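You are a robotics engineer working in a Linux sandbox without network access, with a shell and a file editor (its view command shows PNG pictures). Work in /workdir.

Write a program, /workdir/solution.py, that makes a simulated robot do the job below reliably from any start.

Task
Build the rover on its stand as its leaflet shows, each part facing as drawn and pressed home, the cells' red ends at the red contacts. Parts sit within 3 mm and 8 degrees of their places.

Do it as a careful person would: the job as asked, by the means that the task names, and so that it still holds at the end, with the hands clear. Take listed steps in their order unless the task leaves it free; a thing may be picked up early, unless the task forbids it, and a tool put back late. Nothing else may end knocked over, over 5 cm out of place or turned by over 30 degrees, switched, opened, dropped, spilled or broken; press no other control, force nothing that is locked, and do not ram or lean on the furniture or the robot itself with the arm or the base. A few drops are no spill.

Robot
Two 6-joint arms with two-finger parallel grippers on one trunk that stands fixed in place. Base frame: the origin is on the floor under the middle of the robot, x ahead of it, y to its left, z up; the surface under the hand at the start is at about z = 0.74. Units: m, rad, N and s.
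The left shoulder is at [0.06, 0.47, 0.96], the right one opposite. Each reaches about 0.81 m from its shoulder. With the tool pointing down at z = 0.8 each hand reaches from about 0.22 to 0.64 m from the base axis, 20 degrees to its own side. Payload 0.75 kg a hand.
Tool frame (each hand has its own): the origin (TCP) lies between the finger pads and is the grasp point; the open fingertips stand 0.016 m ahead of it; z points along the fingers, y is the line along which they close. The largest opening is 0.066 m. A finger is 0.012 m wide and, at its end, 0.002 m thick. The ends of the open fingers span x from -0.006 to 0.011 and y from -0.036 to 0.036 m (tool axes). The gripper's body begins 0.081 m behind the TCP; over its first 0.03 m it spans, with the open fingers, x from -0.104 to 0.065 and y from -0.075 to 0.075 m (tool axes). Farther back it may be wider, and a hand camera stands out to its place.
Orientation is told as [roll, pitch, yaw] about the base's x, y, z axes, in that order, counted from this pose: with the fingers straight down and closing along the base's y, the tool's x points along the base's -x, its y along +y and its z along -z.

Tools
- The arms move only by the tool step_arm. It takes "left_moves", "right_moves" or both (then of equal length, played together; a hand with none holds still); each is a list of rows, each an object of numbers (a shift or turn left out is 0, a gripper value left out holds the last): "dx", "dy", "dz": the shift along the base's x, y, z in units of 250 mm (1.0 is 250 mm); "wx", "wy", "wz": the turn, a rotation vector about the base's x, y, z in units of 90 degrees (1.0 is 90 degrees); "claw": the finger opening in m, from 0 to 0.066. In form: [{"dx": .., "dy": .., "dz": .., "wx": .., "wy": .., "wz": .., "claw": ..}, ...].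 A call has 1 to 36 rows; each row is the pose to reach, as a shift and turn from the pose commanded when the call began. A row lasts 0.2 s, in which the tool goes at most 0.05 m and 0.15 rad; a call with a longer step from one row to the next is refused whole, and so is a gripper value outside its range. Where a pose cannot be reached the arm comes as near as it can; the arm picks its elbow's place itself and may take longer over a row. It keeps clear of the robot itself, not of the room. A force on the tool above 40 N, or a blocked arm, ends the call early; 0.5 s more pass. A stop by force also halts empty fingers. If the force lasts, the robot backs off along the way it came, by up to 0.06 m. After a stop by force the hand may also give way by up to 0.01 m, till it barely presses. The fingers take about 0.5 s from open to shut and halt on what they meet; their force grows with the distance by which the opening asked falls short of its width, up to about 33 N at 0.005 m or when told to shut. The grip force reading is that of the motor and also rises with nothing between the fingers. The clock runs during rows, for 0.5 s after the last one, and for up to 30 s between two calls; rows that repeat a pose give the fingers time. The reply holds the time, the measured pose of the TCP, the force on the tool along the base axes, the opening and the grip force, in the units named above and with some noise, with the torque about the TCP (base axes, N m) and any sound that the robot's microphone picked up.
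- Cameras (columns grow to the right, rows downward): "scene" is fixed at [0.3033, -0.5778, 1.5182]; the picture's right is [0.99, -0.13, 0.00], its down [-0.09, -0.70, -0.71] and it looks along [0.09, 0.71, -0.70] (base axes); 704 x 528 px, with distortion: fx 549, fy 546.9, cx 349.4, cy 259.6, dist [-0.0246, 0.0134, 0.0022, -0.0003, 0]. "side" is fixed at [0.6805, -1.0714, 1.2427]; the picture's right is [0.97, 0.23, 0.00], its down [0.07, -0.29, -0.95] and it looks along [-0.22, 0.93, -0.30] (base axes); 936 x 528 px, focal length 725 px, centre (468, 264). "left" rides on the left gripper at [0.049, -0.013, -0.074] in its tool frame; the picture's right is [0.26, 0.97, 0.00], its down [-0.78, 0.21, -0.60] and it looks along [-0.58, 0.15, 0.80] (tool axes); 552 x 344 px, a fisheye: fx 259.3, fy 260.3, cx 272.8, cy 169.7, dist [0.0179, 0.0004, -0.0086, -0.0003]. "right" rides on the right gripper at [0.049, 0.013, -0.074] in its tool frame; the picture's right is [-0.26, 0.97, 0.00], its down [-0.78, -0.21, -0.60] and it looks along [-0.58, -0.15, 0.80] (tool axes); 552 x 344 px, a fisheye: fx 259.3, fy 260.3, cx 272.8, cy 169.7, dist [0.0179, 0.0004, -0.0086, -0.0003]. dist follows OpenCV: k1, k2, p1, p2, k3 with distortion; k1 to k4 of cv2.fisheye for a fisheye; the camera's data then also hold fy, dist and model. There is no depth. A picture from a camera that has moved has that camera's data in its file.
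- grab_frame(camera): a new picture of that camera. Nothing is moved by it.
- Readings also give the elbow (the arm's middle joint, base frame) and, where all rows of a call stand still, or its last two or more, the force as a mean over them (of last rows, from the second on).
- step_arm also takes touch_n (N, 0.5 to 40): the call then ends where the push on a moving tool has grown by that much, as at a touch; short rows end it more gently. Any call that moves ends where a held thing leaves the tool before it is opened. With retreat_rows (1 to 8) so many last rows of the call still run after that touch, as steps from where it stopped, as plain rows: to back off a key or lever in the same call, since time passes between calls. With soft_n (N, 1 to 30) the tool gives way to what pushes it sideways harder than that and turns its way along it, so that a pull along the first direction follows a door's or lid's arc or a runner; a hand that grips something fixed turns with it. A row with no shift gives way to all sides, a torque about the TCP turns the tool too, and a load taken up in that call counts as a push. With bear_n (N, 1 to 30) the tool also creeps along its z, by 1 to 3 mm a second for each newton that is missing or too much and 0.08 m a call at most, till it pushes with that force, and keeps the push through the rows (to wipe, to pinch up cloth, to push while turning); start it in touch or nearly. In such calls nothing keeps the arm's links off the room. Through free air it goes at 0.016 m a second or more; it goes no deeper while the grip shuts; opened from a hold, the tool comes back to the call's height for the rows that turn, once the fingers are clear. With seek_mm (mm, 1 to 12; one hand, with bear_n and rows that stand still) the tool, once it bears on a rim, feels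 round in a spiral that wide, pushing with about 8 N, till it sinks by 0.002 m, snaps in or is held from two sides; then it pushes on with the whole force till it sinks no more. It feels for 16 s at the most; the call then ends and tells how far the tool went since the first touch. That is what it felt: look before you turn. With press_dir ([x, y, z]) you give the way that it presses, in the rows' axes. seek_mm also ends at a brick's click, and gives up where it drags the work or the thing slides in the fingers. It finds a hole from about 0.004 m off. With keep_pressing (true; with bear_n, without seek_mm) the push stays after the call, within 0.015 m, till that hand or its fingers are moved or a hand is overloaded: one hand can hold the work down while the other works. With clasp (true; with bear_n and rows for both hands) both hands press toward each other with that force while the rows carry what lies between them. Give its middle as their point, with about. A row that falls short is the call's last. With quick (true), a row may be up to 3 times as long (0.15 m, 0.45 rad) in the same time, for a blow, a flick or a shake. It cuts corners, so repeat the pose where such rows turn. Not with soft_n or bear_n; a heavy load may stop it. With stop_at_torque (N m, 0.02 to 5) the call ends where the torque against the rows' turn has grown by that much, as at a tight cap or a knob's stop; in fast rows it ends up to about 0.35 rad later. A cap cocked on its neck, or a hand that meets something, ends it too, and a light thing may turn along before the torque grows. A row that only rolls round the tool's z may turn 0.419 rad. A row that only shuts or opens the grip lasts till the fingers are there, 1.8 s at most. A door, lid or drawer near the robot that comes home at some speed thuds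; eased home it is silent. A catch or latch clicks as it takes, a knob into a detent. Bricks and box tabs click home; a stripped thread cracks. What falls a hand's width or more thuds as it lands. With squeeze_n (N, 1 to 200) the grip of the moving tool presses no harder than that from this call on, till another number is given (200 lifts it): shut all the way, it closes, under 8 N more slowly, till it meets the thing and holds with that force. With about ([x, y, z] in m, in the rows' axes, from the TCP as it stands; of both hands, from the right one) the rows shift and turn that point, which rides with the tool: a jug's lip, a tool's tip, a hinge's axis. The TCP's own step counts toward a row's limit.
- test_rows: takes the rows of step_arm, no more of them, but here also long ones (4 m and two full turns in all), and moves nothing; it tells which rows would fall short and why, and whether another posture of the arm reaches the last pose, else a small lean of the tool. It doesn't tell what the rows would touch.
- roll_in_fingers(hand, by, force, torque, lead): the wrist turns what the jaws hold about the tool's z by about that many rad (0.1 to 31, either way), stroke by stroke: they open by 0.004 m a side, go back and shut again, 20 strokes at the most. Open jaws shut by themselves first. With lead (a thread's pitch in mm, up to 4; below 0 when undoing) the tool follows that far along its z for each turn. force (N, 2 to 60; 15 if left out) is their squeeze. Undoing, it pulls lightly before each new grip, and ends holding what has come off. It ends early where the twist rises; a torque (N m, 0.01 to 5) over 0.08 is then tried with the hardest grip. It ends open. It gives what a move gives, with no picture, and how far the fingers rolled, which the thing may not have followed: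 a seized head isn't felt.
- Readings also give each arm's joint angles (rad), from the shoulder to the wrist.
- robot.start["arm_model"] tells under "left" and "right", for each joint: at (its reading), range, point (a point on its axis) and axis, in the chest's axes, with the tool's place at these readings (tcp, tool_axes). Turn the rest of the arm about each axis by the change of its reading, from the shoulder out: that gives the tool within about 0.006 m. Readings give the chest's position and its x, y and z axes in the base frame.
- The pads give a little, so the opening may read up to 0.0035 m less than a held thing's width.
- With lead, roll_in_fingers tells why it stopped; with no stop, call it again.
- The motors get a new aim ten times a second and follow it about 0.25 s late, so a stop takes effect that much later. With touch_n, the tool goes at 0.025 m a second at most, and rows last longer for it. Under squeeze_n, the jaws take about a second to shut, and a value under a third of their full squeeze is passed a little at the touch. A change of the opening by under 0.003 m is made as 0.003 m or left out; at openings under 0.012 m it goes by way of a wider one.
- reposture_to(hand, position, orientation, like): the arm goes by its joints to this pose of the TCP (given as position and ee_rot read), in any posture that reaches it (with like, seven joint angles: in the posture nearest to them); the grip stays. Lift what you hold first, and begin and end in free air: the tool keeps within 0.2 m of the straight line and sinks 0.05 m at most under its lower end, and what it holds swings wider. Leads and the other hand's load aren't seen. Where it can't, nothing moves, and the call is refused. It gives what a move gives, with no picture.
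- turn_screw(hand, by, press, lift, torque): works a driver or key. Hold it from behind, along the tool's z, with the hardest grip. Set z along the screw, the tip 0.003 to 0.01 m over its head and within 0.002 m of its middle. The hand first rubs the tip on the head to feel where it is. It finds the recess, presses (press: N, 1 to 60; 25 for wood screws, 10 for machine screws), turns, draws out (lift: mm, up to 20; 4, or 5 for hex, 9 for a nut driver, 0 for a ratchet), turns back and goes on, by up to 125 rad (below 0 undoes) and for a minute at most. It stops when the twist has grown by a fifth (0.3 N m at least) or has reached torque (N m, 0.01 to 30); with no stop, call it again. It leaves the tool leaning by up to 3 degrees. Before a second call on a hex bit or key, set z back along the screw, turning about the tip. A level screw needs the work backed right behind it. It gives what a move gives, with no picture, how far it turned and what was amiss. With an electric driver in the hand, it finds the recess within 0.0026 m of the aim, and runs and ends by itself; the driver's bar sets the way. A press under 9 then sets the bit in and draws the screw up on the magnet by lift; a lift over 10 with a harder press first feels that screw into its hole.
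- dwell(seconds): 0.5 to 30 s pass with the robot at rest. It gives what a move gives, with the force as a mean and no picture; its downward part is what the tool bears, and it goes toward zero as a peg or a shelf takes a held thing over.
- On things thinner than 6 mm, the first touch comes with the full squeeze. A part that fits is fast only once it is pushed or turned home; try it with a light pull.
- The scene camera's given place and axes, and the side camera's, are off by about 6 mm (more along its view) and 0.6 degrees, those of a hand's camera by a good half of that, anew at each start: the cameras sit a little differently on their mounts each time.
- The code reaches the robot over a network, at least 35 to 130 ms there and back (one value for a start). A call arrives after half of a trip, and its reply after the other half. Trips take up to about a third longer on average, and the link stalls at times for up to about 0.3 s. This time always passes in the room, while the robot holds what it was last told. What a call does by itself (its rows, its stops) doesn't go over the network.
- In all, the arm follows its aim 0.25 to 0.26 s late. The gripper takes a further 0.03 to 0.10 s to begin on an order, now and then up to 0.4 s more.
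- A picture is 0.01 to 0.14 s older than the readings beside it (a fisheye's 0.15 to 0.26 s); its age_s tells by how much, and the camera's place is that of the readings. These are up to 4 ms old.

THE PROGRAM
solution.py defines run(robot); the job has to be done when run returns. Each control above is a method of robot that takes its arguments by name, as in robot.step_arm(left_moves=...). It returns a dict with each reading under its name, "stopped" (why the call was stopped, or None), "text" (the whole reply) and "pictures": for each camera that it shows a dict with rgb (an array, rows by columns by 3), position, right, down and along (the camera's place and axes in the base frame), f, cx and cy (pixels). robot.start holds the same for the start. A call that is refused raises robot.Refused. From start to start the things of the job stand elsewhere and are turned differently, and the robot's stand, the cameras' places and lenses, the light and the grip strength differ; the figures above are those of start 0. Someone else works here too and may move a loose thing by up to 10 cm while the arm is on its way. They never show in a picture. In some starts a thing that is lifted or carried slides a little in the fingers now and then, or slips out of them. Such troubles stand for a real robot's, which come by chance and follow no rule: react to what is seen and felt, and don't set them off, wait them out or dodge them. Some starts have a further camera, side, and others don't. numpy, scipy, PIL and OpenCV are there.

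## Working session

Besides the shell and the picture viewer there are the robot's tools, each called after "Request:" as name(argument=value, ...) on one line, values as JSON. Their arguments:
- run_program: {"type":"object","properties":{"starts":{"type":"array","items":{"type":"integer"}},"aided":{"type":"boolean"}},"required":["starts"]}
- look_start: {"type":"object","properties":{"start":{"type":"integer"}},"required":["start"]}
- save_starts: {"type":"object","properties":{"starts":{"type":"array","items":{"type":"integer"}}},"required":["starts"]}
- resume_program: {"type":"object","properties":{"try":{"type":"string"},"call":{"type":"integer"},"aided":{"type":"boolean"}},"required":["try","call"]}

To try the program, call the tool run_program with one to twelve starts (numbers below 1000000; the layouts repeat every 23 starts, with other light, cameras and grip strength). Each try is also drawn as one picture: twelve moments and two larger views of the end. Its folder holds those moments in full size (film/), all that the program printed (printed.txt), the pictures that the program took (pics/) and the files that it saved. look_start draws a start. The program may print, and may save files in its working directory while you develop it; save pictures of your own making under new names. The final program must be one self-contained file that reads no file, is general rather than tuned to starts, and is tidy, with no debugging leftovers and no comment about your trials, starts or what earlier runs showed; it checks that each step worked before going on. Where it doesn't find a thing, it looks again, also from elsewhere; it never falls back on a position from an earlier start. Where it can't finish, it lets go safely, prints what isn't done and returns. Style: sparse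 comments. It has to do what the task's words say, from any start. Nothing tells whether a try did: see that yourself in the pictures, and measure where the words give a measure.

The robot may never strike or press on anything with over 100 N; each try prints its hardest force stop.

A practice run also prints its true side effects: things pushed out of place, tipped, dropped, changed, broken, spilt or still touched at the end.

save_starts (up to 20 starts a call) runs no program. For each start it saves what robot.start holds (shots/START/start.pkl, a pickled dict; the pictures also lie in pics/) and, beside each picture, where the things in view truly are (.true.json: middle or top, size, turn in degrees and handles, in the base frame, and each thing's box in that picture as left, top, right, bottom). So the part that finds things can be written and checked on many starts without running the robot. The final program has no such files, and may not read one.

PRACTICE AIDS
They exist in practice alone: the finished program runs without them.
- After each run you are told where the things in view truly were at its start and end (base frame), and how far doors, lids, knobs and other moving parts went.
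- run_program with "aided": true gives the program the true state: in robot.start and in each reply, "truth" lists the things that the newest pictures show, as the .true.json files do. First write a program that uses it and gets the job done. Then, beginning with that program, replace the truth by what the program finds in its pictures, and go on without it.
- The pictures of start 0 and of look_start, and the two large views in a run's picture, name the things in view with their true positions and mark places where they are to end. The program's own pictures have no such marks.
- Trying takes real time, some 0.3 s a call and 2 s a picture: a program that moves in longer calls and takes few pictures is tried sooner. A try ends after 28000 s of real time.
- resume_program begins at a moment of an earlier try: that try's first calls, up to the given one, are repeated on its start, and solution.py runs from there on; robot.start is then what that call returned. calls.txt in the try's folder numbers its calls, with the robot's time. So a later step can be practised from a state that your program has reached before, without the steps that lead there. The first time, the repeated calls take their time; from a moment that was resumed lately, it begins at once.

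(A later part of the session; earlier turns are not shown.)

```bash
cd /workdir; cat src/i_plan.py
```

```text
# ---------------------------------------------------------------- planning

HANDOVER, RELAY, DETOUR, SKEW = 6.0, 5.0, 25.0, 0.14
SKEWS = [(0, 0)], [(15, 0), (-15, 0), (0, 12), (0, -12)], [(24, 0), (-24, 0), (0, 18), (0, -18)]
OPEN, RELEASE, STANDOFF, STROKE_GAP, PLATE = 9.0, 4.0, 35.0, 9.0, 4.5
BACK = pose((0, 0, -STANDOFF))


def hardship(arm, Ts, widths, opening, obstacles, also=(), slack=0.0, leeway=0.0):
    """How awkward and how tight each tool pose is; inf where it, or it shifted in these ways, can't be taken.

    The hand may seem to overlap things by slack for nothing, and by leeway more at a price."""
    shape = Ts.shape[:-2]
    Ts, widths = Ts.reshape(-1, 4, 4), np.broadcast_to(widths, shape).ravel()
    index = np.flatnonzero(Ts[:, 2, 3] - 110 * Ts[:, 2, 2] > 25)
    cost, q = np.full(len(Ts), np.inf), np.zeros((len(Ts), 6))
    q[index], cost[index] = arm.strain(Ts[index])
    for shift in also:
        index = np.flatnonzero(np.isfinite(cost))
        cost[index] += 0.2 * arm.strain(poses(Ts[index, :3, 3] + shift, Ts[index, :3, :3]))[1]
    for T in arm.shunned:
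        cost += 3 * np.exp(-(length(Ts[:, :3, 3] - T[:3, 3]) / 25) ** 2 - 2 * ((Ts[:, :3, :3] - T[:3, :3]) ** 2).sum((1, 2)))
    room = np.full(len(Ts), 5.0)
    for extra in (None, *{opening, 0}):
        index = np.flatnonzero(np.isfinite(cost) & (room > -leeway))
        for k in np.array_split(index, len(index) // 3000 + 1):
            spheres = arm.limb(q[k]) if extra is None else hand_at(Ts[k], widths[k] + extra, arm.side)
            room[k] = np.minimum(room[k], clearance(obstacles, *spheres, 5) + slack)
    return (cost + tightness(room + leeway) + 4 * np.maximum(0.2 - room, 0)).reshape(shape)


def skewed(Ts, skew):
    """Tool poses turned about their pads, by angles about the vertical and about the level line across the jaws."""
    R = about(2, np.full(Ts.shape[:-2], skew[0] * DEG))
    if skew[1]:
        across = unit(np.cross(Ts[..., :3, 1], EZ)).reshape(-1, 3)
        R = R @ Rotation.from_rotvec(across * skew[1] * DEG).as_matrix().reshape(R.shape)
    R = R @ Ts[..., :3, :3]
    return poses(Ts[..., :3, :3] @ PAD + Ts[..., :3, 3] - R @ PAD, R)


def misfit(body, Ts, widths, opening):
    """What it costs that skewed fingers close beside a body rather than on it; inf where they don't go round it."""
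    miss = 0
    for side in (-1, 1):
        pads = (Ts[:, :3, :3] @ (PAD + np.outer(side * (widths / 2 - 1), EY))[..., None])[..., 0] + Ts[:, :3, 3]
        miss = np.maximum(miss, clearance(body, pads[:, None], np.zeros(1), 10))
    free = clearance(body, *hand_at(Ts, widths + opening), 3) > 0.5
    return np.where(free & (miss < 4), (miss / 2) ** 2, np.inf)


def touches(arm, spots, costs, way, obstacles, avoid=None):
    """Tool poses that press the shut fingertips on one of the spots, the points that touch and the costs; best first."""
    R = np.array([swing(EZ, d) for d in sphere_points(400) if d @ way > 0.4])[:, None] @ about(2, np.arange(12) * np.pi / 6)
    # Both fingers share the push: one alone, lying at a slant, digs in.
    R = np.tile(R[np.abs(R[..., 1] @ way) < 0.36], (len(spots), 1, 1))
    spots, costs = (np.repeat(x, len(R) // len(x), 0) for x in (spots, costs))
    tips = (1.8, 0, 16) + (4.9, 2.1, 0) * np.clip(6 * way @ R, -1, 1)
    Ts = poses(spots - (R @ tips[..., None])[..., 0], R)
    costs = costs + (np.arccos(np.clip(R[..., 2] @ way, -1, 1)) / (45 * DEG)) ** 2
    costs += hardship(arm, poses(Ts[:, :3, 3] - 3 * way, R), 0.0, 0, obstacles, [-30 * way, 25 * way])
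    some = np.flatnonzero(np.isfinite(costs))
    if avoid and len(some):
        room = np.minimum(*(sphere_gap(*spheres, *avoid) for spheres in (hand_at(Ts[some], 0.0, arm.side), arm.limb(arm.strain(Ts[some])[0]))))
        costs[some] += 3 * tightness((room - 15) / 25 + 0.2)
    some = np.argsort(costs)[:np.isfinite(costs).sum()]
    return Ts[some], tips[some], costs[some]


def unsteadiness(helper, seat):
    """What it costs that the arm which is to hold the chassis down stands far from the rests."""
    return seat.overhangs * np.clip((length(RESTS - helper.chain.shoulder[:2]).min() - 690) / 5, 0, 7)


class Plan:
    """What each grasp of a part costs each arm on the way to its goal, regrasps included.

    The goal is one of several poses of the part; in this plain plan, any place on the mat."""

    def __init__(self, bench, part):
        self.bench, self.part, self.kind, self.grasps, self.sweeps = bench, part, part.kind, part.kind.grasps, 0
        self.values = {arm: self.ending(arm, self.grasps.Ts, self.grasps.widths).min(1) for arm in bench.arms}

    def ending(self, arm, Gs, widths, slack=0.0):
        """The cost of bringing the part to each of its goals with each grasp."""
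        return np.minimum(lying_cost(self.kind, Gs, widths), RELAY)[:, None]

    def things(self, *but):
        return [body for body in self.bench.obstacles(self.part, *but) if body[0] is not BENCH]

    def worth(self, arm):
        return self.values[arm] + self.grasps.costs

    def takers(self, arm, G, width):
        """Grasps with which the other arm could take the part over: costs, indices and poses in the part's frame."""
        taker, grasps, symmetries = self.bench.other(arm), self.grasps, self.kind.symmetries
        index = grasps.best(self.worth(taker), 600 // len(symmetries))
        index = np.union1d(index, np.argsort(self.worth(taker))[:600 // len(symmetries)])
        Gs, index = (symmetries @ grasps.Ts[index, None]).reshape(-1, 4, 4), index.repeat(len(symmetries))
        facing = Gs[:, :3, 2] @ G[:3, 2]
        cost = HANDOVER + self.worth(taker)[index] + 1.5 * (1 + facing) ** 2
        keep = np.flatnonzero(np.isfinite(cost) & (facing < 0.3) & ~self.kind.edgewise(Gs))
        keep = keep[np.argsort(cost[keep])[:450]]
        mine, sizes = hand_at(np.array([G, G]), np.array([width - 2, width + RELEASE]), arm.side)
        room = sphere_gap(*hand_at(Gs[keep], grasps.widths[index[keep]] + OPEN / 2, taker.side), mine.reshape(-1, 3), np.tile(sizes, 2) + 2)
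        # Jaws that close the same way must not reach in between each other.
        mine, sizes = hand_at(G, np.array(0.0), arm.side)
        nested = (np.abs(Gs[keep, :3, 1] @ G[:3, 1]) > 0.6) & (sphere_gap(*hand_at(Gs[keep], np.array(0.0), taker.side), mine, sizes) < 3)
        cost = cost[keep] + tightness(~nested * room / 3)
        order = np.argsort(cost)[:np.isfinite(cost).sum()]
        return cost[order], index[keep[order]], Gs[keep[order]]

    def lying_value(self):
        return RELAY + min((self.worth(arm) + self.grasps.laying).min() for arm in self.values)

    def sweep(self, favourites):
        """Allows for one more regrasp."""
        lying, updates = self.lying_value(), {}
        for arm, values in self.values.items():
            updates[arm] = np.minimum(values, lying + self.grasps.laying)
            spread = self.grasps.best(self.grasps.costs + self.grasps.laying, 24)
            for k in np.union1d(self.grasps.best(favourites[arm], 24), spread):
                if updates[arm][k] > HANDOVER + self.worth(self.bench.other(arm)).min():
                    updates[arm][k] = self.takers(arm, self.grasps.Ts[k], self.grasps.widths[k])[0].min(initial=updates[arm][k])
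        self.values, self.sweeps = updates, self.sweeps + 1

    def reaching(self, arm, Ts, widths, opening):
        """What it costs to bring the open fingers from the standoff to each tool pose, and to lift them from there."""
        obstacles, widths = self.bench.obstacles(self.part), np.broadcast_to(widths, Ts.shape[:-2])
        cost = hardship(arm, Ts, widths, opening, obstacles, [25 * EZ], leeway=self.bench.leeway)
        for share in (1, 0.4):
            ok = np.isfinite(cost)
            cost[ok] += 0.2 * hardship(arm, Ts[ok] @ pose(share * BACK[:3, 3]), widths[ok] + opening, 0, obstacles, leeway=self.bench.leeway)
        ok = np.isfinite(cost)
        cost[ok] += 4 * (clearance(obstacles, *hand_at(pose(25 * EZ) @ Ts[ok], widths[ok], arm.side), 3) < 1)
        return cost

    def picking(self, arm, T, index, skew=(0, 0)):
        """What it costs to take the part from pose T with these grasps, in each of its like poses."""
        Ts = skewed(T @ self.kind.symmetries @ self.grasps.Ts[index, None], skew)
        widths, opening = np.broadcast_to(self.grasps.widths[index, None], Ts.shape[:2]), OPEN + 0.3 * np.abs(skew).sum()
        cost = self.reaching(arm, Ts, widths, opening)
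        if any(skew):
            ok = np.isfinite(cost)
            cost[ok] += misfit([(self.part.shape, T)], Ts[ok], widths[ok], opening)
        return cost + 1 + Ts[..., 2, 2] + SKEW * np.abs(skew) @ (1, 1.5)

    def hidden(self, arm, T):
        """The share of the part that the hand's camera can't see from the standoff of a tool pose."""
        eye = (T @ BACK @ arm.mount)[:3, 3]
        sight = apply(self.part.T, self.kind.skin) - eye
        return np.mean(cast(self.bench.bodies(self.part), eye, unit(sight))[0] < length(sight) - 3)

    def picks(self):
        """The ways to pick the part up, best first: cost, arm, grasp, its width and its skew."""
        everything, found = np.arange(len(self.grasps.Ts)), []
        for skews in SKEWS:
            if min((cost.min() for *_, cost in found), default=np.inf) > 3:
                found += [(arm, skew, self.picking(arm, self.part.T, everything, skew)) for arm in self.values for skew in skews]
        favourites = {arm: np.min([cost.min(1) for other, _, cost in found if other is arm], 0) + self.grasps.costs for arm in self.values}
        least = min(favourites[arm].min() for arm in self.values) + min(self.worth(arm).min() for arm in self.values)
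        while self.sweeps < 3 and min((favourites[arm] + self.values[arm]).min() for arm in self.values) > least + RELAY * (self.sweeps + 1) + 3 * self.sweeps:
            self.sweep(favourites)
        ways = []
        for arm, skew, cost in found:
            # A grasp with no known way onward still gets the part out to where it can be laid down.
            total = cost + np.minimum(self.worth(arm), self.grasps.costs + DETOUR)[:, None]
            for k in self.grasps.best(total.min(1), 12):
                for like in np.argsort(total[k])[:np.isfinite(total[k]).sum()][:7:3]:
                    ways.append((total[k, like], arm, self.kind.symmetries[like] @ self.grasps.Ts[k], self.grasps.widths[k], skew))
        ways = [(cost + 8 * self.hidden(arm, skewed(self.part.T @ G, skew)) ** 2, arm, G, width, skew)
                for cost, arm, G, width, skew in sorted(ways, key=lambda way: way[0])[:60]]
        return sorted(ways, key=lambda way: way[0])

    def meetings(self, arm, G, width):
        """Poses of the part in the air at which the other arm can take it, with that arm's grasp; best first."""
        taker, obstacles, found = self.bench.other(arm), self.bench.obstacles(self.part), []
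        costs, index, Gs = self.takers(arm, G, width)
        middle = (arm.chain.shoulder + taker.chain.shoulder) / 2 * (1, 1, 0)
        Ts = poses(middle + RANDOM.uniform((230, -200, 70), (480, 200, 240), (6000, 3)), Rotation.random(6000, random_state=RANDOM).as_matrix())
        risk, Ts = Ts[:, 2, 3] / 150 + overhang(Ts[:, :3, 3]).clip(0) / 20, Ts @ pose(-apply(G, PAD))
        own = arm.strain(Ts @ G)[1] + risk
        Ts, own = Ts[np.isfinite(own)], own[np.isfinite(own)]
        for k in np.sort(np.unique(self.grasps.family[index], return_index=True)[1])[:6]:
            wide = self.grasps.widths[index[k]]
            cost = costs[k] + own + taker.strain(Ts @ Gs[k])[1] + taker.strain(Ts @ Gs[k] @ BACK)[1]
            some = np.argsort(cost)[:min(60, np.isfinite(cost).sum())]
            for hand, grasp, gap in ((arm, G, width), (taker, Gs[k], wide)):
                centres, radii = hand_at(Ts[some] @ grasp, gap + OPEN, hand.side)
                cost[some] += tightness(clearance(obstacles, centres, radii + 25) / 10) + hardship(hand, Ts[some] @ grasp @ BACK, gap, OPEN, obstacles)
            found += [(cost[j], Ts[j], Gs[k], wide) for j in some if np.isfinite(cost[j])]
        return sorted(found, key=lambda way: way[0])

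    def lay_downs(self, arm, G, width, flat=True):
        """Costs of leaving the part on a free spot of the mat, on its safe side or on any, and these poses."""
        kind, inset = self.kind, max(self.part.shape.radius - 25, 0)
        spots = RANDOM.uniform((inset - 165, inset - 360, 0), (250, 360 - inset, 0), (900, 3))
        spots = spots[clearance(self.things(), spots[:, None] + np.outer((5, 40), EZ), np.ones(2), 80) > self.part.shape.radius + 8]
        spots = spots[RANDOM.integers(len(spots), size=3000)]
        if flat:
            Ts = poses(spots, about(2, RANDOM.uniform(0, 2 * np.pi, len(spots)))) @ kind.lying
            Ts = Ts @ kind.symmetries[RANDOM.integers(len(kind.symmetries), size=len(Ts))]
        else:
            Ts = kind.laid(Rotation.random(len(spots), random_state=RANDOM).as_matrix(), spots)
        lifts = RANDOM.choice((0, 2.5), len(Ts))
        cost = lifts / 2 + self.reaching(arm, poses(Ts[:, :3, 3] + np.outer(lifts, EZ), Ts[:, :3, :3]) @ G, width, OPEN)
        cost += np.maximum(np.abs(spots[:, :2] - (20, 0)) - (140, 290), 0).sum(1) / 30 + np.maximum(self.bench.remoteness(spots) - 570, 0) / 30
        cost += (not flat) * (Ts[:, 2, :3] @ kind.centre + Ts[:, 2, 3]) / 3
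        cost, Ts = cost[np.isfinite(cost)][:300], Ts[np.isfinite(cost)][:300]
        for height in (0, 30):
            cost += (15 - clearance(self.things(), *hand_at(pose(height * EZ) @ Ts @ G, np.full(len(Ts), width), arm.side), 15)) / 10
        return cost, Ts

    def relays(self, arm, G, width):
        """Poses on the mat in which to leave the part for a better grasp, with their costs; best first."""
        cost, Ts = self.lay_downs(arm, G, width)
        onward = np.full(len(Ts), np.inf)
        for taker in self.values:
            index = self.grasps.best(self.worth(taker) + self.grasps.laying, 12)
            tools = Ts[:, None, None] @ self.kind.symmetries @ self.grasps.Ts[index, None]
            rough = taker.strain(tools)[1] + 2 * (1 + tools[..., 2, 2]) + np.where(tools[..., 2, 2] < -0.6, 0, np.inf)
            rough = (rough.min(2) + self.worth(taker)[index]).min(1, initial=np.inf)
            for j in np.argsort(cost + rough)[:min(12, np.isfinite(rough).sum())]:
                onward[j] = min(onward[j], (self.picking(taker, Ts[j], index).min(1) + self.worth(taker)[index]).min())
        cost = RELAY + cost + onward
        return [(cost[j], Ts[j]) for j in np.argsort(cost)[:np.isfinite(cost).sum()]]


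class Seating(Plan):
    """The goals are the part's like poses in its seat."""

    def __init__(self, bench, part, seat):
        self.seat, self.goals = seat, part.kind.symmetries
        super().__init__(bench, part)

    def ending(self, arm, Gs, widths, slack=0.0):
        seat, goal = self.seat, self.bench.rover @ self.seat.T
        Ts = goal @ self.goals @ Gs[:, None]
        reach = Ts[..., :3, :3] @ PAD + Ts[..., :3, 3] - apply(goal, self.kind.tip)
        moment, lean = np.cross(reach, seat.push), np.arccos(np.clip(Ts[..., :3, 2] @ seat.push, -1, 1))
        cost = (0.1 * np.abs((moment * Ts[..., :3, 1]).sum(-1)) + 0.04 * length(moment) + (lean / (48 * DEG)) ** 2
                + 0.03 * np.maximum(np.abs(reach @ seat.push) - 30, 0) + unsteadiness(self.bench.other(arm), seat))
        if not self.kind.round:
            # A camera that looks straight down the part can't tell how it leans.
            sight = unit(apply(goal, self.kind.tip) - (Ts @ arm.mount)[..., :3, 3])
            cost += 2 * np.exp(-(np.arccos(np.clip(sight @ seat.push, -1, 1)) / (18 * DEG)) ** 2)
        obstacles, leeway, widths = self.bench.obstacles(self.part), self.bench.leeway / 2, np.broadcast_to(widths[:, None], cost.shape)
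        shifts = [-(seat.depth + 25) * seat.push, (10 - 15 * seat.push[2]) * seat.push]
        cost += hardship(arm, Ts, widths, RELEASE, obstacles, shifts, slack, leeway)
        for share in (1, 0.5):
            ok = np.isfinite(cost)
            cost[ok] += 0.1 * hardship(arm, pose(share * shifts[0]) @ Ts[ok], widths[ok], 0, obstacles, (), slack - share, leeway)
        return cost


class Raking(Plan):
    """The goals are strokes in which a long part, stood on end, pushes another one to where it is easier to take."""

    def __init__(self, bench, stick, part):
        self.bench, self.part, self.goals, self.costs = bench, stick, [], []
        things = self.things(part)
        ways = [distance * rot(angle * DEG * EZ)[:, 0] for angle in range(0, 360, 15) for distance in (40, 70, 100, 130)]
        for cost, way in sorted(((self.pushing(part, things, way), way) for way in ways), key=lambda pair: pair[0]):
            if cost < np.inf and len(self.goals) < 80 and all(length(way - other) > 40 for _, other in self.goals):
                for extra, T in self.stances(part, things, way):
                    self.goals.append((T, way))
                    self.costs.append(cost + extra)
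        if not self.goals:
            raise Trouble(f"the {part.name} can't be raked in")
        super().__init__(bench, stick)

    def pushing(self, part, things, way):
        """What it costs to have a part pushed this way: less where it ends near the robot and far from other things."""
        skin, end = apply(part.T, part.skin) - self.bench.sunk(part) * EZ, part.middle + way
        shifts = [way + 45 * EZ] + [share * way + 2.5 * EZ for share in np.linspace(1, 15 / length(way), 10)]
        room, remoteness = clearance(things, skin + np.array(shifts)[:, None], np.ones(len(skin)), 40), self.bench.remoteness(end)
        if room.min() < 0 or (np.abs(end[:2] - (50, 0)) > (220, 390)).any() or remoteness > max(self.bench.remoteness(part.middle) - 15, 620):
            return np.inf
        return max(remoteness - 600, 0) / 12 + 60 / (room[:2].min() + 5) + length(way) / 100

    def stances(self, part, things, way):
        """Costs and poses of the stick behind a part from which it is free to go that way."""
        shape, heading = self.part.shape, swing(EX, unit(way + 0.01 * EY))
        skin, centre = apply(part.T, part.skin) - self.bench.sunk(part) * EZ, apply(part.T, part.kind.centre) * (1, 1, 0)
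        behind, axis = ((centre - skin) @ unit(way)).max() + STROKE_GAP, np.eye(3)[shape.half.argmax()]
        path = np.linspace(0, 1, 10)[:, None, None] * (way + STROKE_GAP * unit(way)) + 4 * EZ
        for foot, spin, tilt in itertools.product((-axis, axis), range(4), (0, 25)):
            R = rot(-tilt * DEG * EY) @ heading @ rot(spin * np.pi / 2 * EZ) @ swing(foot, -EZ)
            points = shape.points @ R.T
            sole = points[points[:, 2] < points[:, 2].min() + 8] @ heading
            toe = heading @ (sole[:, 0].max() + behind, (sole[:, 1].min() + sole[:, 1].max()) / 2, sole[:, 2].min())
            for floor in (0, PLATE)[:1 + (skin[:, 2].max() > 2 * PLATE + 1)]:
                T = pose(centre + floor * EZ - toe, R)
                if clearance(things, apply(T, self.part.skin) + path, np.ones(len(self.part.skin)), 8).min() > 3:
                    yield 15 / np.ptp(sole[:, 1]) + tilt / 25 + floor / 3, T
                    break

    def ending(self, arm, Gs, widths, slack=0.0):
        starts, ways = map(np.array, zip(*self.goals))
        cost = np.tile(self.costs, (len(Gs), 1))
        for share in (0, 1.1, 0.5):
            g, k = np.nonzero(np.isfinite(cost))
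            Ts = poses(starts[k, :3, 3] + share * ways[k], starts[k, :3, :3]) @ Gs[g]
            cost[g, k] += hardship(arm, Ts, widths[g], 0, self.bench.obstacles(self.part), [35 * EZ], slack - 3) / 2
        return cost
```

```bash
cd /workdir; cat src/f_bench.py; cat src/g_parts.py
```

```text
# ---------------------------------------------------------------- the bench

CHASSIS, FIXTURES, BENCH = Shape(chassis()), Shape(fixtures(), 2), Shape(bench(), 20)
LEAFLET, LEAFLET_FOOT, LEAFLET_LEAN = Shape(leaflet(), 5), Shape(leaflet_foot(), 10), pose(R=rot(30.5 * DEG * EY))
NEXT_STATION, PALM = Shape(next_station(), 100), Shape(palm(), 100)
STATION = [(CHASSIS, pose()), (FIXTURES, pose()), (BENCH, pose())]
MAT, TABLE = np.array([(-216, -452), (312, 433)]), np.array([(-216, -560), (400, 433)])
looks_of = functools.cache(Looks)


@functools.cache
def finger_shape(gap, colour="blind"):
    return Shape(fingers(gap, colour), 1 if colour == "black" else 10)


def supporter(shape, clues, edge_share=1.0):
    """A function that scores poses of a shape by the mean support of several pictures."""
    def score(Ts, spread):
        total = 0
        for clue in clues:
            faces, edges = clue.scores(looks_of(shape), Ts, spread)
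            total = total + faces + edge_share * edges
        return total / len(clues)
    return score


def overhang(points):
    """How far points are beyond those from which a dropped part would stay on the table."""
    return np.maximum(TABLE[0, 0] - points[..., 0], points[..., 1] - TABLE[1, 1]) + 50 + 0.3 * points[..., 2]


def find_station(picture):
    """How well the chassis shows, the station's pose in the base frame, and the picture posed in the station's."""
    picture = picture.posed(shifted(picture.T, (-450, 0, -740)), [(BENCH, pose())])
    score = supporter(CHASSIS, [Clues(picture, np.zeros(3), 600)])
    Ts = np.array([pose((x, y, 0), rot(EZ * yaw * DEG)) for x in range(-120, 121, 15)
                   for y in range(-300, 301, 15) for yaw in (-15, 0, 15)])
    Ts = Ts[np.argsort(-score(Ts, 16))[:6]]
    Ts, scores = anneal(score, Ts, CHASSIS.middle, np.outer([12, 8, 5, 3, 2], (1, 1, 0.3)), np.outer([6, 4, 2, 1, 1], EZ))
    T = fit_edges(CHASSIS, Ts[0], [(picture, [])], belief(10, (0.6, 0.6, 3)), (4, 3, 2), gap=2)[0]
    eye, seen = picture.T[:3, 3], apply(T, 57 * EZ)
    seen = eye + (seen - eye) * (eye[2] - 57) / (eye[2] - seen[2])
    return scores[0], pose(seen + (450, 0, 683), rot(EZ * rotvec(T)[2])), picture.posed(inv(T) @ picture.T, STATION)


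class Bench:
    """The two arms and what is known of the things around them."""

    def __init__(self, robot, parts):
        self.link = Link(robot)
        self.arms = [Arm(self.link, name) for name in ("left", "right")]
        self.parts, self.scene_camera, self.margin, self.leeway = parts, None, 45, 0.0
        self.easel = [(LEAFLET, pose((170, y, 0)) @ LEAFLET_LEAN) for y in (-200, 200)]
        self.rover, self.walls = pose(), [(NEXT_STATION, pose())]

    def other(self, arm):
        return self.arms[1 - self.arms.index(arm)]

    def remoteness(self, spots):
        return np.min([length((spots - arm.chain.shoulder)[..., :2]) for arm in self.arms], 0)

    def bodies(self, *but):
        return [(CHASSIS, self.rover)] + STATION[1:] + self.easel + [
            (part.shape, part.T) for part in self.parts if part.T is not None and not part.holder and part not in but]

    def obstacles(self, *but):
        return self.bodies(*but) + self.walls

    def hands(self, *but):
        """The hands and what they hold, as bodies."""
        found = []
        for arm in self.arms:
            tool = arm.tool
            if arm not in but:
                found += [(finger_shape(round(arm.gap) or -2), tool), (PALM, tool)]
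            if arm.load and arm.load not in but:
                found.append((arm.load.shape, tool @ arm.load.grip))
        return found

    # ------------------------------------------------------------ moving

    def bulk(self, arm, q, gap=None):
        """Spheres that fill an arm's hand, forearm and load at many joint readings."""
        Ts = arm.chain.forward(q + arm.calibration.offsets)
        error = between(arm.chain.forward(q[0] + arm.calibration.offsets), arm.calibration.predict(q[0])[0])
        Ts[:, :3, 3] += error[:3]
        groups = [hand_at(Ts, arm.gap if gap is None else gap, arm.side), arm.limb(q)]
        if arm.load:
            points = apply(arm.load.grip, arm.load.skin)
            groups.append((points @ Ts[:, :3, :3].transpose(0, 2, 1) + Ts[:, None, :3, 3], np.ones(len(points))))
        return np.concatenate([c for c, _ in groups], 1), np.concatenate([r for _, r in groups])

    def room(self, arm, q, gap=None):
        """Clearance from the bench, the things on it and the other arm."""
        centres, radii = self.bulk(arm, q, gap)
        other = self.other(arm)
        theirs, sizes = self.bulk(other, other.q[None])
        return np.min([clearance(self.obstacles(), centres, radii, self.margin + 5), arm.pedestal_room(q) - 8,
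                       sphere_gap(centres, radii, theirs[0], sizes)], 0)

    def route(self, arm, goal, gap=None):
        """Joint waypoints that keep clear of everything, or None."""
        begin = arm.q
        ends = [self.room(arm, q[None], gap)[0] for q in (begin, goal)]
        lifts = [np.array([0, -a, b, 0, 0, 0]) for a, b in ((0, 0), (0.12, 0.04), (0.25, 0.15), (0.45, 0.4))]
        routes = [[begin, begin + a, goal + b, goal] for a in lifts for b in lifts]
        rises = [q + np.clip(arm.turns(q, np.r_[40 * EZ, 0, 0, 0], PAD), -0.3, 0.3) for q in (begin, goal)]
        routes += [[begin, rises[0], rises[0] + a, end + b, end, goal] for a in lifts[:3] for b in lifts[:3] for end in (goal, rises[1])]
        routes.sort(key=lambda r: np.abs(np.diff(r, axis=0)).sum())
        for _ in range(120):
            a, b = (lifts[RANDOM.integers(4)] + RANDOM.normal(size=6) * (0.1, 0.05, 0.15, 0.1, 0.15, 0) for _ in "ab")
            middle = (begin + goal) / 2
            middle[:3] += RANDOM.random() * (arm.home[:3] - middle[:3]) + lifts[RANDOM.integers(4)][:3]
            routes.append([begin, begin + a * RANDOM.random(), middle, goal + b * RANDOM.random(), goal])
        best, fallback = -self.margin, None
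        for route in routes:
            q = np.vstack([np.linspace(a, b, int((np.abs(b - a) * (40, 40, 30, 15, 15, 8)).max()) + 2) for a, b in zip(route, route[1:])])
            inner = np.array(route[1:-1])
            if (inner[:, 4] < min(0.2, begin[4])).any() or (inner[:, 2] < min(0.5, begin[2], goal[2])).any() or not within_range(inner):
                continue
            tips = arm.chain.forward(q + arm.calibration.offsets)[:, :3, 3]
            way = np.r_[0, np.cumsum(length(np.diff(tips, axis=0)))]
            room = self.room(arm, q, gap)
            short = (room - np.minimum(self.margin, np.minimum(ends[0] + 0.2 * way, ends[1] + 0.2 * (way[-1] - way)) - 2)).min()
            if arm.load:
                risk = overhang(tips)
                short = min(short, -0.03 * (risk.max() - max(risk[0], risk[-1], 0) - 15))
            if short >= 0:
                return route[1:]
            if short > best and room.min() >= min(6, min(ends) - 1):
                best, fallback = short, route[1:]
        return fallback

    def travel(self, arm, goal, claw=None, pace=1.0):
        route = self.route(arm, goal, claw)
        if route is None:
            raise Trouble("no free way for the arm")
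        if not arm.follow(route, pace, claw):
            raise Trouble("the arm was stopped on its way")

    @staticmethod
    def berth(arm):
        """Where an arm waits: off to its side, or with a load, over the mat."""
        if arm.load:
            return arm.joints(pose((-90, -310 * arm.side, 170), TOOL_DOWN))
        return np.r_[arm.home[:3], 0, arm.home[4], np.clip(arm.q[5], -1.5, 1.5)]

    def parked(self, arm):
        return np.abs(arm.q - self.berth(arm))[:3].max() < 0.15

    def park(self, arm):
        if not self.parked(arm):
            self.travel(arm, self.berth(arm))

    # ------------------------------------------------------------ seeing

    def viewpoints(self, arm, marks, distance, elevation=60, unlike=(), but=(), avoid=None):
        """Joint readings from which the hand's camera has some spots in view, with their costs, best first."""
        marks, directions = np.atleast_2d(marks).astype(float), sphere_points(260)
        target, directions = marks.mean(0), directions[directions[:, 2] > 0.25]
        bodies = self.bodies(*but) + self.hands(arm, *but)
        hidden = np.mean([cast(bodies, mark, directions)[0] < distance for mark in marks], 0)
        cost = 2 * np.abs(np.arcsin(directions[:, 2]) - elevation * DEG) + 6 * hidden
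        for eye in unlike:
            cost += 4 * (directions @ unit(eye - target)) ** 6
        sight = swing((-0.36, -0.1 * arm.side, 1), EZ)
        R = np.array([swing(EZ, -d) for d in directions])[:, None] @ about(2, np.arange(16) * np.pi / 8) @ sight
        found = []
        for stretch in (1, 1.25, 1.6):
            Ts = poses((target + directions * distance * stretch)[:, None] - R @ arm.mount[:3, 3], R)
            q, strain = arm.strain(Ts)
            total = cost[:, None] + strain + 5 * (stretch - 1) + 0.5 * np.abs(q - arm.q).max(-1)
            found.append(np.c_[total.ravel(), q.reshape(-1, 6)])
        found = np.vstack(found)
        found = found[np.argsort(found[:, 0])[:np.isfinite(found[:, 0]).sum()]]
        for k in range(0, len(found), 200):
            some = found[k:k + 200]
            if avoid:
                some = some[sphere_gap(*self.bulk(arm, some[:, 1:], 66), *avoid) > 45]
            if len(some) > 3:
                some = some[self.room(arm, some[:, 1:], None if arm.load else 66) > 0.7 * self.margin]
            if len(some) > 3:
                return some[:, 1:], some[:, 0]
        return [], [np.inf]

    def go_to_view(self, arm, marks, distance, **wishes):
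        for q in self.viewpoints(arm, marks, distance, **wishes)[0][:12:3]:
            route = self.route(arm, q, None if arm.load else 66)
            if route and arm.follow(route, claw=None if arm.load else 66):
                return
        raise Trouble("no place to look from")

    def posed(self, arm, picture, q, *but):
        if arm.grey is not None:
            picture.grey = arm.grey
        tool = arm.calibration.predict(q)[0]
        picture.hands = self.hands(arm, *but) + [(finger_shape(round(arm.gap) or -2), tool)]
        picture = picture.posed(tool @ arm.mount, self.bodies(*but) + picture.hands)
        arm.grey = picture.grey
        return picture

    def look(self, arm, *but):
        """A picture from a hand; where it shows the chassis, it also teaches the arm where it is."""
        picture, q = self.link.picture(arm.name), arm.q
        picture.sighted = self.sight_chassis(arm, self.posed(arm, picture, q), q)
        return self.posed(arm, picture, q, *but)

    def sight_chassis(self, arm, picture, q):
        tool, covariance = arm.calibration.predict(q)
        if np.linalg.norm(picture.T[:3, 3] - CHASSIS.middle) > 450:
            return False
        M = lever(self.rover[:3, 3] - tool[:3, 3])
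        covariance = M @ covariance @ M.T
        doubt, T = np.sqrt(np.trace(covariance[:3, :3])), self.rover
        others = [body for body in picture.bodies if body[0] is not CHASSIS]
        jolted = self.link.jolted and doubt < 6
        slide = np.diag([25.0 * jolted, 0, 0, 0, 0, 0])
        if doubt > 6 or jolted:
            score = supporter(CHASSIS, [Clues(picture.posed(picture.T, [(BENCH, pose())] + picture.hands), CHASSIS.middle, 200)])
        if doubt > 6:
            Ts = np.array([nudged(T, step) for step in RANDOM.multivariate_normal(np.zeros(6), 1.5 * covariance, 600)])
            Ts = Ts[np.argsort(-score(Ts, 16))[:6]]
            T = anneal(score, Ts, CHASSIS.middle, (10, 8, 6, 4, 3, 2, 2, 1), (4, 3, 3, 2, 2, 1.5, 1, 1), 40)[0][0]
        starts = [T]
        if jolted:
            Ts = np.array([shifted(T, x * EX) for x in range(-24, 25, 2)])
            starts.append(Ts[score(Ts, 3).argmax()])
        widths = (8, 5, 3, 2) if doubt > 2.5 or jolted else (4, 2)
        fits = [fit_edges(CHASSIS, T, [(picture, others)], np.linalg.inv(2 * covariance + 4 * slide), widths, self.rover, 4) for T in starts]
        T, info, (outline,) = max(fits, key=lambda fit: fit[2][0].weights.sum())
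        dbg_sight(arm, self, T, outline, doubt)
        if outline.weights.sum() < 60 or outline.weights.mean() < 0.25:
            return False
        if jolted:
            noise = np.linalg.inv(info / 4 + belief(50, 20))
            self.slid(slide[0] @ np.linalg.solve(covariance + noise + slide, between(self.rover, T)))
        arm.calibration.add(q, self.rover @ inv(T) @ tool, M.T @ (info / 4) @ M)
        return True

    def slid(self, distance):
        """Notes that the chassis has slid along its stand."""
        dbg("slid %.1f" % distance)
        self.link.jolted = False
        if abs(distance) > 0.6:
            self.rover = shifted(self.rover, distance * EX)
            for part in self.parts:
                if part.seat:
                    part.T = shifted(part.T, distance * EX)

    def overview(self):
        picture = self.link.picture("scene")
        picture.hands = self.hands()
        return picture.posed(self.scene_camera, self.bodies() + picture.hands)

    # ------------------------------------------------------------ getting ready

    def set_up(self):
        """Finds the station and the easel and calibrates both arms; gives the pictures taken."""
        found = []
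        for turn in (0, 0.6, -0.6):
            for arm in self.arms:
                arm.follow([arm.home + (turn, 0, 0, 0, 0, 0)], claw=66)
            found.append(find_station(self.link.picture("scene")))
            dbg("station", turn, found[-1][0], found[-1][1][:3, 3])
            if found[-1][0] > 0.45:
                break
        score, origin, scene = max(found, key=lambda station: station[0])
        if score < 0.1:
            raise Trouble("the chassis isn't in sight")
        self.scene_camera = scene.T
        self.walls.append((Shape([box("blind", (PEDESTAL[0] - 300, 0), (300, 620), (600, PEDESTAL[1]))], 100), inv(origin)))
        for arm in self.arms:
            arm.set_origin(origin)
        pictures = [scene]
        for arm in self.arms:
            pictures += self.calibrate(arm)
            self.park(arm)
        self.find_easel(pictures)
        self.margin = 20
        return pictures

    def calibrate(self, arm):
        shots = []
        for x, distance, elevation in ((0, 250, 60), (-40, 220, 45), (30, 220, 60), (-30, 210, 75)):
            self.go_to_view(arm, (x, 0, 95), distance - 35, elevation=elevation, unlike=[p.T[:3, 3] for p, _ in shots])
            shots.append((self.posed(arm, self.link.picture(arm.name), arm.q), arm.q))
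        self.fit_mount(arm, [picture for picture, _ in shots])
        waiting = shots
        for _ in range(2):
            waiting = [(picture, q) for picture, q in waiting if not self.sight_chassis(arm, self.posed(arm, picture, q), q)]
        if len(waiting) > 2:
            raise Trouble(f"the {arm.name} hand can't make out the chassis")
        return [self.posed(arm, picture, q) for picture, q in shots]

    @staticmethod
    def fit_mount(arm, pictures):
        """Finds how the camera sits on the hand from the outline of the fingers."""
        views = [(picture.posed(arm.mount, []), []) for picture in pictures]
        T = fit_edges(finger_shape(66, "black"), pose(), views, belief(3, 0.3), (30, 16, 8, 4, 2), gap=4, rim=True)[0]
        arm.mount = inv(T) @ arm.mount

    def find_easel(self, pictures):
        known = STATION + [(Shape(back_wall(), 500), pose())]
        score = supporter(LEAFLET, [Clues(picture.posed(picture.T, known), np.array([300.0, 0, 130]), 700) for picture in pictures], 2.0)
        Ts = np.array([[pose((x, y, 0), rot(EZ * yaw * DEG)) @ LEAFLET_LEAN for x in range(150, 351, 20) for yaw in range(-18, 19, 6)]
                       for y in range(-250, 251, 25)])
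        Ts = np.array([row[score(row, 30).argmax()] for row in Ts])
        for sizes, count in (((20, 14, 10), 10), ((8, 6, 5, 4, 3), 3)):
            Ts = Ts[np.argsort(-score(Ts, sizes[0]))[:count]]
            Ts = anneal(score, Ts, np.zeros(3), np.outer(sizes, (1, 1, 0)), np.outer(sizes, EZ) / 4)[0]
        self.easel = [(LEAFLET, Ts[0]), (LEAFLET_FOOT, Ts[0] @ inv(LEAFLET_LEAN))]


# ---------------------------------------------------------------- parts

class Kind:
    """A kind of part: its shape, telling colours, the side it lies safely on, where to pinch it and its symmetry."""

    def __init__(self, solids, keys, underside, pinches, turns=1, axis=EZ, flips=False, edge=(0, 0, 0)):
        self.shape, self.keys, self.axis, self.round = Shape(solids, 0.7), keys, axis, turns > 4
        self.pinches, self.edge = pinches, edge
        shape = self.shape
        self.symmetries = np.array([pose(shape.middle, rot(axis * 2 * np.pi * k / turns) @ flip) @ pose(-shape.middle)
                                    for flip in [np.eye(3), rot(EZ * np.pi)][:1 + flips] for k in range(turns)])
        self.tip = self.symmetries[:, :3, 3].mean(0)
        self.skin = shape.points[np.argsort(shape.lot)[:70]]
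        self.corners = shape.vertices[ConvexHull(shape.vertices).vertices]
        mass = shape.halves.prod(1)
        self.centre = mass @ shape.centres / mass.sum()
        planes = hull(self.corners)[0]
        heights = -(planes[:, :3] @ self.centre + planes[:, 3])
        self.downs = np.array([n for n, h in zip(planes[:, :3], heights) if (planes[:, :3] @ n * h - heights).max() < 1e-3])
        self.rests = []
        for down in self.downs:
            if all((self.symmetries[:, :3, :3] @ down @ R[2]).min() > -0.98 for R in self.rests):
                self.rests.append(swing(down, -EZ))
        self.lying = self.laid(swing(self.downs[np.argmax(self.downs @ underside)], -EZ), np.zeros(3))

    def grasps(self):
        return Grasps(self)

    def edgewise(self, Gs):
        """Whether grasps hold the part by a thin edge, which a hard squeeze could shoot out of the fingers."""
        return np.abs(Gs[..., :3, 1] @ self.edge) > 0.9

    def lowest(self, Ts):
        return (Ts[..., 2, :3] @ self.corners.T).min(-1) + Ts[..., 2, 3]

    def laid(self, R, spot, floor=0.0):
        """Poses with the given rotations, their middle over a spot and their lowest point on a floor."""
        Ts = poses(spot - R @ self.shape.middle, R)
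        Ts[..., 2, 3] += floor - self.lowest(Ts)
        return Ts

    def unrest(self, Ts):
        """How far poses are from lying flat on the mat, from 0 to 1."""
        tilt = np.arccos(np.clip((-Ts[:, 2, :3] @ self.downs.T).max(1), -1, 1))
        return 1 - np.exp(-(tilt / (10 * DEG)) ** 2 - (self.lowest(Ts) / 5) ** 2)

    def gap(self, A, B):
        """Shift of the middle and turn from pose A to pose B, symmetry aside."""
        traces = np.einsum("ij,kij->k", A[:3, :3].T @ B[:3, :3], self.symmetries[:, :3, :3])
        turn = np.arccos(np.clip((traces.max() - 1) / 2, -1, 1))
        if self.round:
            cosine = (A[:3, :3] @ self.axis) @ (B[:3, :3] @ self.axis)
            turn = np.arccos(min(1, abs(cosine) if len(self.symmetries) > 24 else max(cosine, -1)))
        return np.linalg.norm(apply(A, self.shape.middle) - apply(B, self.shape.middle)), turn

    def distinct(self, Ts, count, shift, turn):
        kept = []
        for T in Ts:
            if len(kept) < count and all((np.array(self.gap(K, T)) > (shift, turn * DEG)).any() for K in kept):
                kept.append(T)
        return np.array(kept)

    def scorer(self, pictures, spot, reach):
        clues = [Clues(picture, spot, self.shape.radius + reach) for picture in pictures]
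        support = supporter(self.shape, clues, 1.0 if self.keys else 2.0)
        return lambda Ts, spread: (support(Ts, spread) - 0.12 * self.unrest(Ts)
                                   - 0.05 * np.maximum(-self.lowest(Ts) - 2 - spread / 2, 0))

    def guesses(self, score, spot, doubt, known=()):
        """Likely poses of a loose part whose middle is about doubt mm from a spot; the best comes first."""
        R = (about(2, np.arange(36) * 10 * DEG)[:, None] @ np.array(self.rests)).reshape(-1, 3, 3)
        R = np.concatenate([np.resize(R, (1300, 3, 3)), Rotation.random(900, random_state=RANDOM).as_matrix()])
        Ts = self.laid(R, spot + RANDOM.normal(size=(len(R), 3)) * doubt * 0.6)
        lift = np.maximum(spot[2] - Ts[:, 2, :3] @ self.shape.middle - Ts[:, 2, 3], 0)
        Ts[:, 2, 3] += lift * (RANDOM.random(len(Ts)) < 0.4)
        size = max(2.5, self.shape.radius / 6)
        Ts = self.distinct(Ts[np.argsort(-score(Ts, max(size, doubt / 2)))[:200]], 14, 2.5 * size, 28)
        Ts = np.concatenate([Ts, np.reshape(known, (-1, 4, 4))])
        turn = min(14, 400 / self.shape.radius)
        Ts = anneal(score, Ts, self.shape.middle, size * np.array([1, 0.8, 0.6, 0.5]), turn * np.array([1, 0.8, 0.6, 0.5]))[0]
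        R = Ts[0, :3, :3] @ np.concatenate([about(axis, np.arange(1, 18) * 20 * DEG) for axis in range(3)])
        turned = self.laid(R, apply(Ts[0], self.shape.middle), max(self.lowest(Ts[0]), 0))
        Ts = np.concatenate([self.distinct(Ts, 5, size, 15), self.distinct(turned[np.argsort(-score(turned, size))], 4, size, 15)])
        scale = np.array([0.5, 0.4, 0.3, 0.2, 0.15])
        return anneal(score, Ts, self.shape.middle, size * scale, turn * scale, 36)


class Grasps:
    """Tool poses in a part's frame that pinch it, with their widths and costs."""

    def __init__(self, kind):
        Ts, widths, costs, family = map(np.concatenate, zip(*itertools.starmap(self.pinching, kind.pinches)))
        centres, radii = hand_at(Ts, widths + 6)
        free = clearance([(kind.shape, pose())], centres, radii, 3) > 0
        self.Ts, self.widths, self.costs = Ts[free], widths[free], costs[free]
        self.family = np.unique(family[free], axis=0, return_inverse=True)[1].ravel()
        self.laying = lying_cost(kind, self.Ts, self.widths)

    @staticmethod
    def pinching(axis, centre, half, cost):
        """Grasps across a block: from all round, at several spots and depths."""
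        closing, half = np.eye(3)["xyz".index(axis)], np.array(half, float)
        u, v = np.eye(3)[closing == 0]
        spots = [np.linspace(-1, 1, n) * (h - 3) if n > 1 else [0] for h in (half @ u, half @ v) for n in [min(int(h / 5.5) * 2 + 1, 5)]]
        angle, flip, a, b, back = np.array(list(itertools.product(range(0, 360, 15), (-1, 1), *spots, (0, 1.2, 2.4, 3.6)))).T
        y, z = np.outer(flip, closing), np.outer(np.cos(angle * DEG), u) + np.outer(np.sin(angle * DEG), v)
        R = np.stack([np.cross(y, z), y, z], -1)
        pads = np.outer(a, u) + np.outer(b, v) - back[:, None] * z
        patch = np.array([(i, 0, k) for i in range(-4, 5, 2) for k in range(-4, 5, 2)]) @ R.transpose(0, 2, 1) + pads[:, None]
        overlap = np.clip((half - np.abs(patch)) / 2 + 0.5, 0, 1)[..., closing == 0].prod(2).mean(1)
        overlap /= overlap.max()
        family = np.c_[angle // 30, flip, (pads + centre + back[:, None] * z) // 14, np.abs(y)]
        found = poses(pads + centre - R @ PAD, R), np.full(len(R), 2 * half @ closing), cost + 0.12 * back + 1.5 * (1 - overlap), family
        return [x[overlap > 0.4] for x in found]

    def best(self, costs, count):
        """Indices of the cheapest grasps that differ from each other."""
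        order = np.argsort(costs)[:np.isfinite(costs).sum()]
        return order[np.sort(np.unique(self.family[order], return_index=True)[1])][:count]


def tightness(room):
    return np.where(room > 0.2, 1.5 * np.exp(-np.abs(room)), np.inf)


def lying_cost(kind, Ts, widths):
    """What it costs to set a part down on the mat, or take it from there, with each grasp."""
    centres, radii = hand_at(Ts, widths + 6)
    up = (kind.lying @ kind.symmetries)[:, 2]
    up = np.unique(up.round(3), axis=0)
    return np.min([tightness((centres @ row[:3] + row[3] - radii).min(1)) + 2 * (1 + Ts[:, :3, 2] @ row[:3]) for row in up], 0)


# A pinch is a closing axis, the middle and half sizes of the block between the fingers, and a cost.
KINDS = {
    "cell": Kind(cell(), ("lime",), -EZ, [("x", (0, 0, 9), (9, 11, 4), 0)], 24, EY),
    "wheel": Kind(wheel(), ("yellow",), EY, [("x", (0, 0, 0), (27.7, 8, 4), 0), ("y", (0, 0, 21), (5.4, 10, 5), 0.5)], 24, EY, True),
    "computer": Kind(computer(), ("green",), -EZ, [
        ("y", (35.5, 0, 9.1), (8.4, 15.2, 7.5), 0.3), ("x", (35.5, 0, 9.1), (8.4, 10, 7.5), 0.6),
        ("y", (-27, 0, 5.6), (4.6, 14.7, 4), 0.5), ("x", (-27, 0, 5.6), (4.6, 10, 4), 0.5),
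        ("y", (6, 0, 3.9), (5, 12.2, 2.3), 1), ("x", (6, 0, 3.9), (12.2, 5, 2.3), 1),
        ("z", (0, 22, 0.8), (25, 5, 0.8), 2.5), ("z", (0, -22, 0.8), (25, 5, 0.8), 2.5)]),
    "bumper": Kind(bumper(), ("red",), EX, [("x", (0, 0, 14), (6, 40, 6), 0), ("z", (0, 33, 14), (6, 13, 6), 0.3),
                                            ("z", (0, -33, 14), (6, 13, 6), 0.3)], 2),
    "motor board": Kind(motor_board(), ("red", "blue"), -EX, [
        ("y", (0, 0, 8.3), (12, 20, 0.8), 0.5), ("y", (-7, 0, 13.5), (4.3, 19.3, 5.2), 0.3),
        ("x", (-7, 0, 14), (4.3, 5, 4.7), 0.5), ("x", (0, 0, 8.3), (12, 14, 0.8), 0.7),
        ("z", (7, 0, 8.5), (4, 5, 1.0), 2), ("y", (0, 0, 3.7), (2.2, 12.5, 3.7), 0.7)]),
    "range sensor": Kind(range_sensor(), ("teal",), -EX, [
        ("y", (0, 0, 21.5), (1.2, 22.5, 10.5), 0), ("x", (-6.2, 13, 21.8), (7.4, 5.4, 5.4), 0.3),
        ("x", (-6.2, -13, 21.8), (7.4, 5.4, 5.4), 0.3), ("y", (0, 0, 5.4), (1.2, 5, 5.4), 1)]),
    "fuse": Kind(fuse(), ("pink",), EX, [("y", (0, 0, 15), (2.5, 9.5, 5), 0), ("y", (0, 0, 10), (2.5, 9.5, 3), 0.3),
                                         ("x", (0, 0, 13.5), (2.5, 5, 6.5), 0.8), ("z", (0, 0, 10), (2.5, 5, 10), 1.5)], 2, edge=EZ),
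    "heat sink": Kind(heat_sink(), ("copper",), -EZ, [("y", (0, 0, 8), (10, 10, 8), 0), ("z", (0, 0, 8), (10, 10, 8), 1)], 4),
    "lamp": Kind(lamp(), ("orange",), -EZ, [("y", (0, 0, 14), (4, 7, 6), 0), ("y", (0, 0, 4), (3, 3.5, 4), 1.5)], 24),
    "scanner": Kind(scanner(), ("white",), -EZ, [("y", (0, 0, 23), (4, 21, 11), 0), ("y", (0, 0, 6), (4, 6, 5.4), 1.5)], 24),
    "mast": Kind(mast(), (), -EX, [("y", (0, 0, 43), (5.4, 7, 28), 0), ("x", (0, 0, 43), (8, 5.4, 28), 0),
                                   ("y", (0, 0, 88), (9, 17, 13), 0.1), ("x", (0, 0, 98), (9, 13, 4), 0.8)]),
}


class Part:
    """T is where it lies, None while that isn't known; grip is its pose in its holder's tool frame."""

    def __init__(self, name):
        self.name, self.kind = name, KINDS[name]
        self.shape, self.skin = self.kind.shape, self.kind.skin
        self.T = self.holder = self.grip = self.width = self.pinched = self.seat = None
        self.dismissed, self.likeness, self.facing, self.pressed = [], 0.0, 0.0, 0

    def taken(self, arm, grip, width, likeness):
        arm.load, self.holder, self.grip, self.width, self.likeness = self, arm, grip, width, likeness
        self.pinched = apply(inv(grip), PAD)

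    @property
    def middle(self):
        return apply(self.T, self.shape.middle)


# A push beyond the end of the stand tips the chassis, unless a fingertip holds it down on one of the rests.
STAND_END, RESTS = -65.7, np.array([(74, 0), (42.6, 7), (42.6, -7)])


class Seat:
    """A part's place on the chassis: how high above it the part meets the rim and is surely in, and where to press it."""

    def __init__(self, name, at, depth, inside, tops, push=-EZ):
        self.name, self.T, self.depth, self.inside, self.tops, self.push = name, pose(at), depth, inside, tops, push
        self.overhangs = at[0] < STAND_END


SEATS = [Seat("cell", (x, 0, 56.5), 16, 10, [(0, 0, 18)]) for x in (24.0, -9.8)]
SEATS += [Seat("fuse", (63.8, -28.8, 56.2), 7, 4.2, [(0, 0, 20)])]
SEATS += [Seat("lamp", (-58.55, y, 55.4), 8, 4.8, [(0, 0, 24)]) for y in (-30.75, 30.75)]
SEATS += [Seat("computer", (7.1, 0, 81.5), 6, 2.8, [(6, 0, 2.4), (-12, 0, 1.6)]),
          Seat("heat sink", (13.1, 0, 83.9), 4, 1.8, [(0, 0, 16)]),
          Seat("motor board", (-19.9, 0, 83.6), 7.5, 4.3, [(1, 0, 9.1), (-4.5, 5, 18.7), (-4.5, -5, 18.7)]),
          Seat("scanner", (86.6, 0, 65.5), 12, 8, [(-2, 0, 36)]),
          Seat("bumper", (-104.25, 0, 55.05), 8, 4.8, [(0, 0, 20)]),
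          Seat("range sensor", (-81.4, 0, 58.4), 11, 7, [(0, 0, 32)]),
          Seat("mast", (-55.55, 0, 56.45), 12, 8, [(0, 0, 102)])]
SEATS += [Seat("wheel", (x, side * 56.7, 40.7), 12, 7, [(0, side * 9, 7)], -side * EY) for side in (-1, 1) for x in (59.0, -44.5)]
RACKED = {"cell": [pose((x, 159.8, 4)) for x in (-75.7, -115.7)], "wheel": [pose((92.2, 171 + 46 * k, 31.7)) for k in range(4)]}
```

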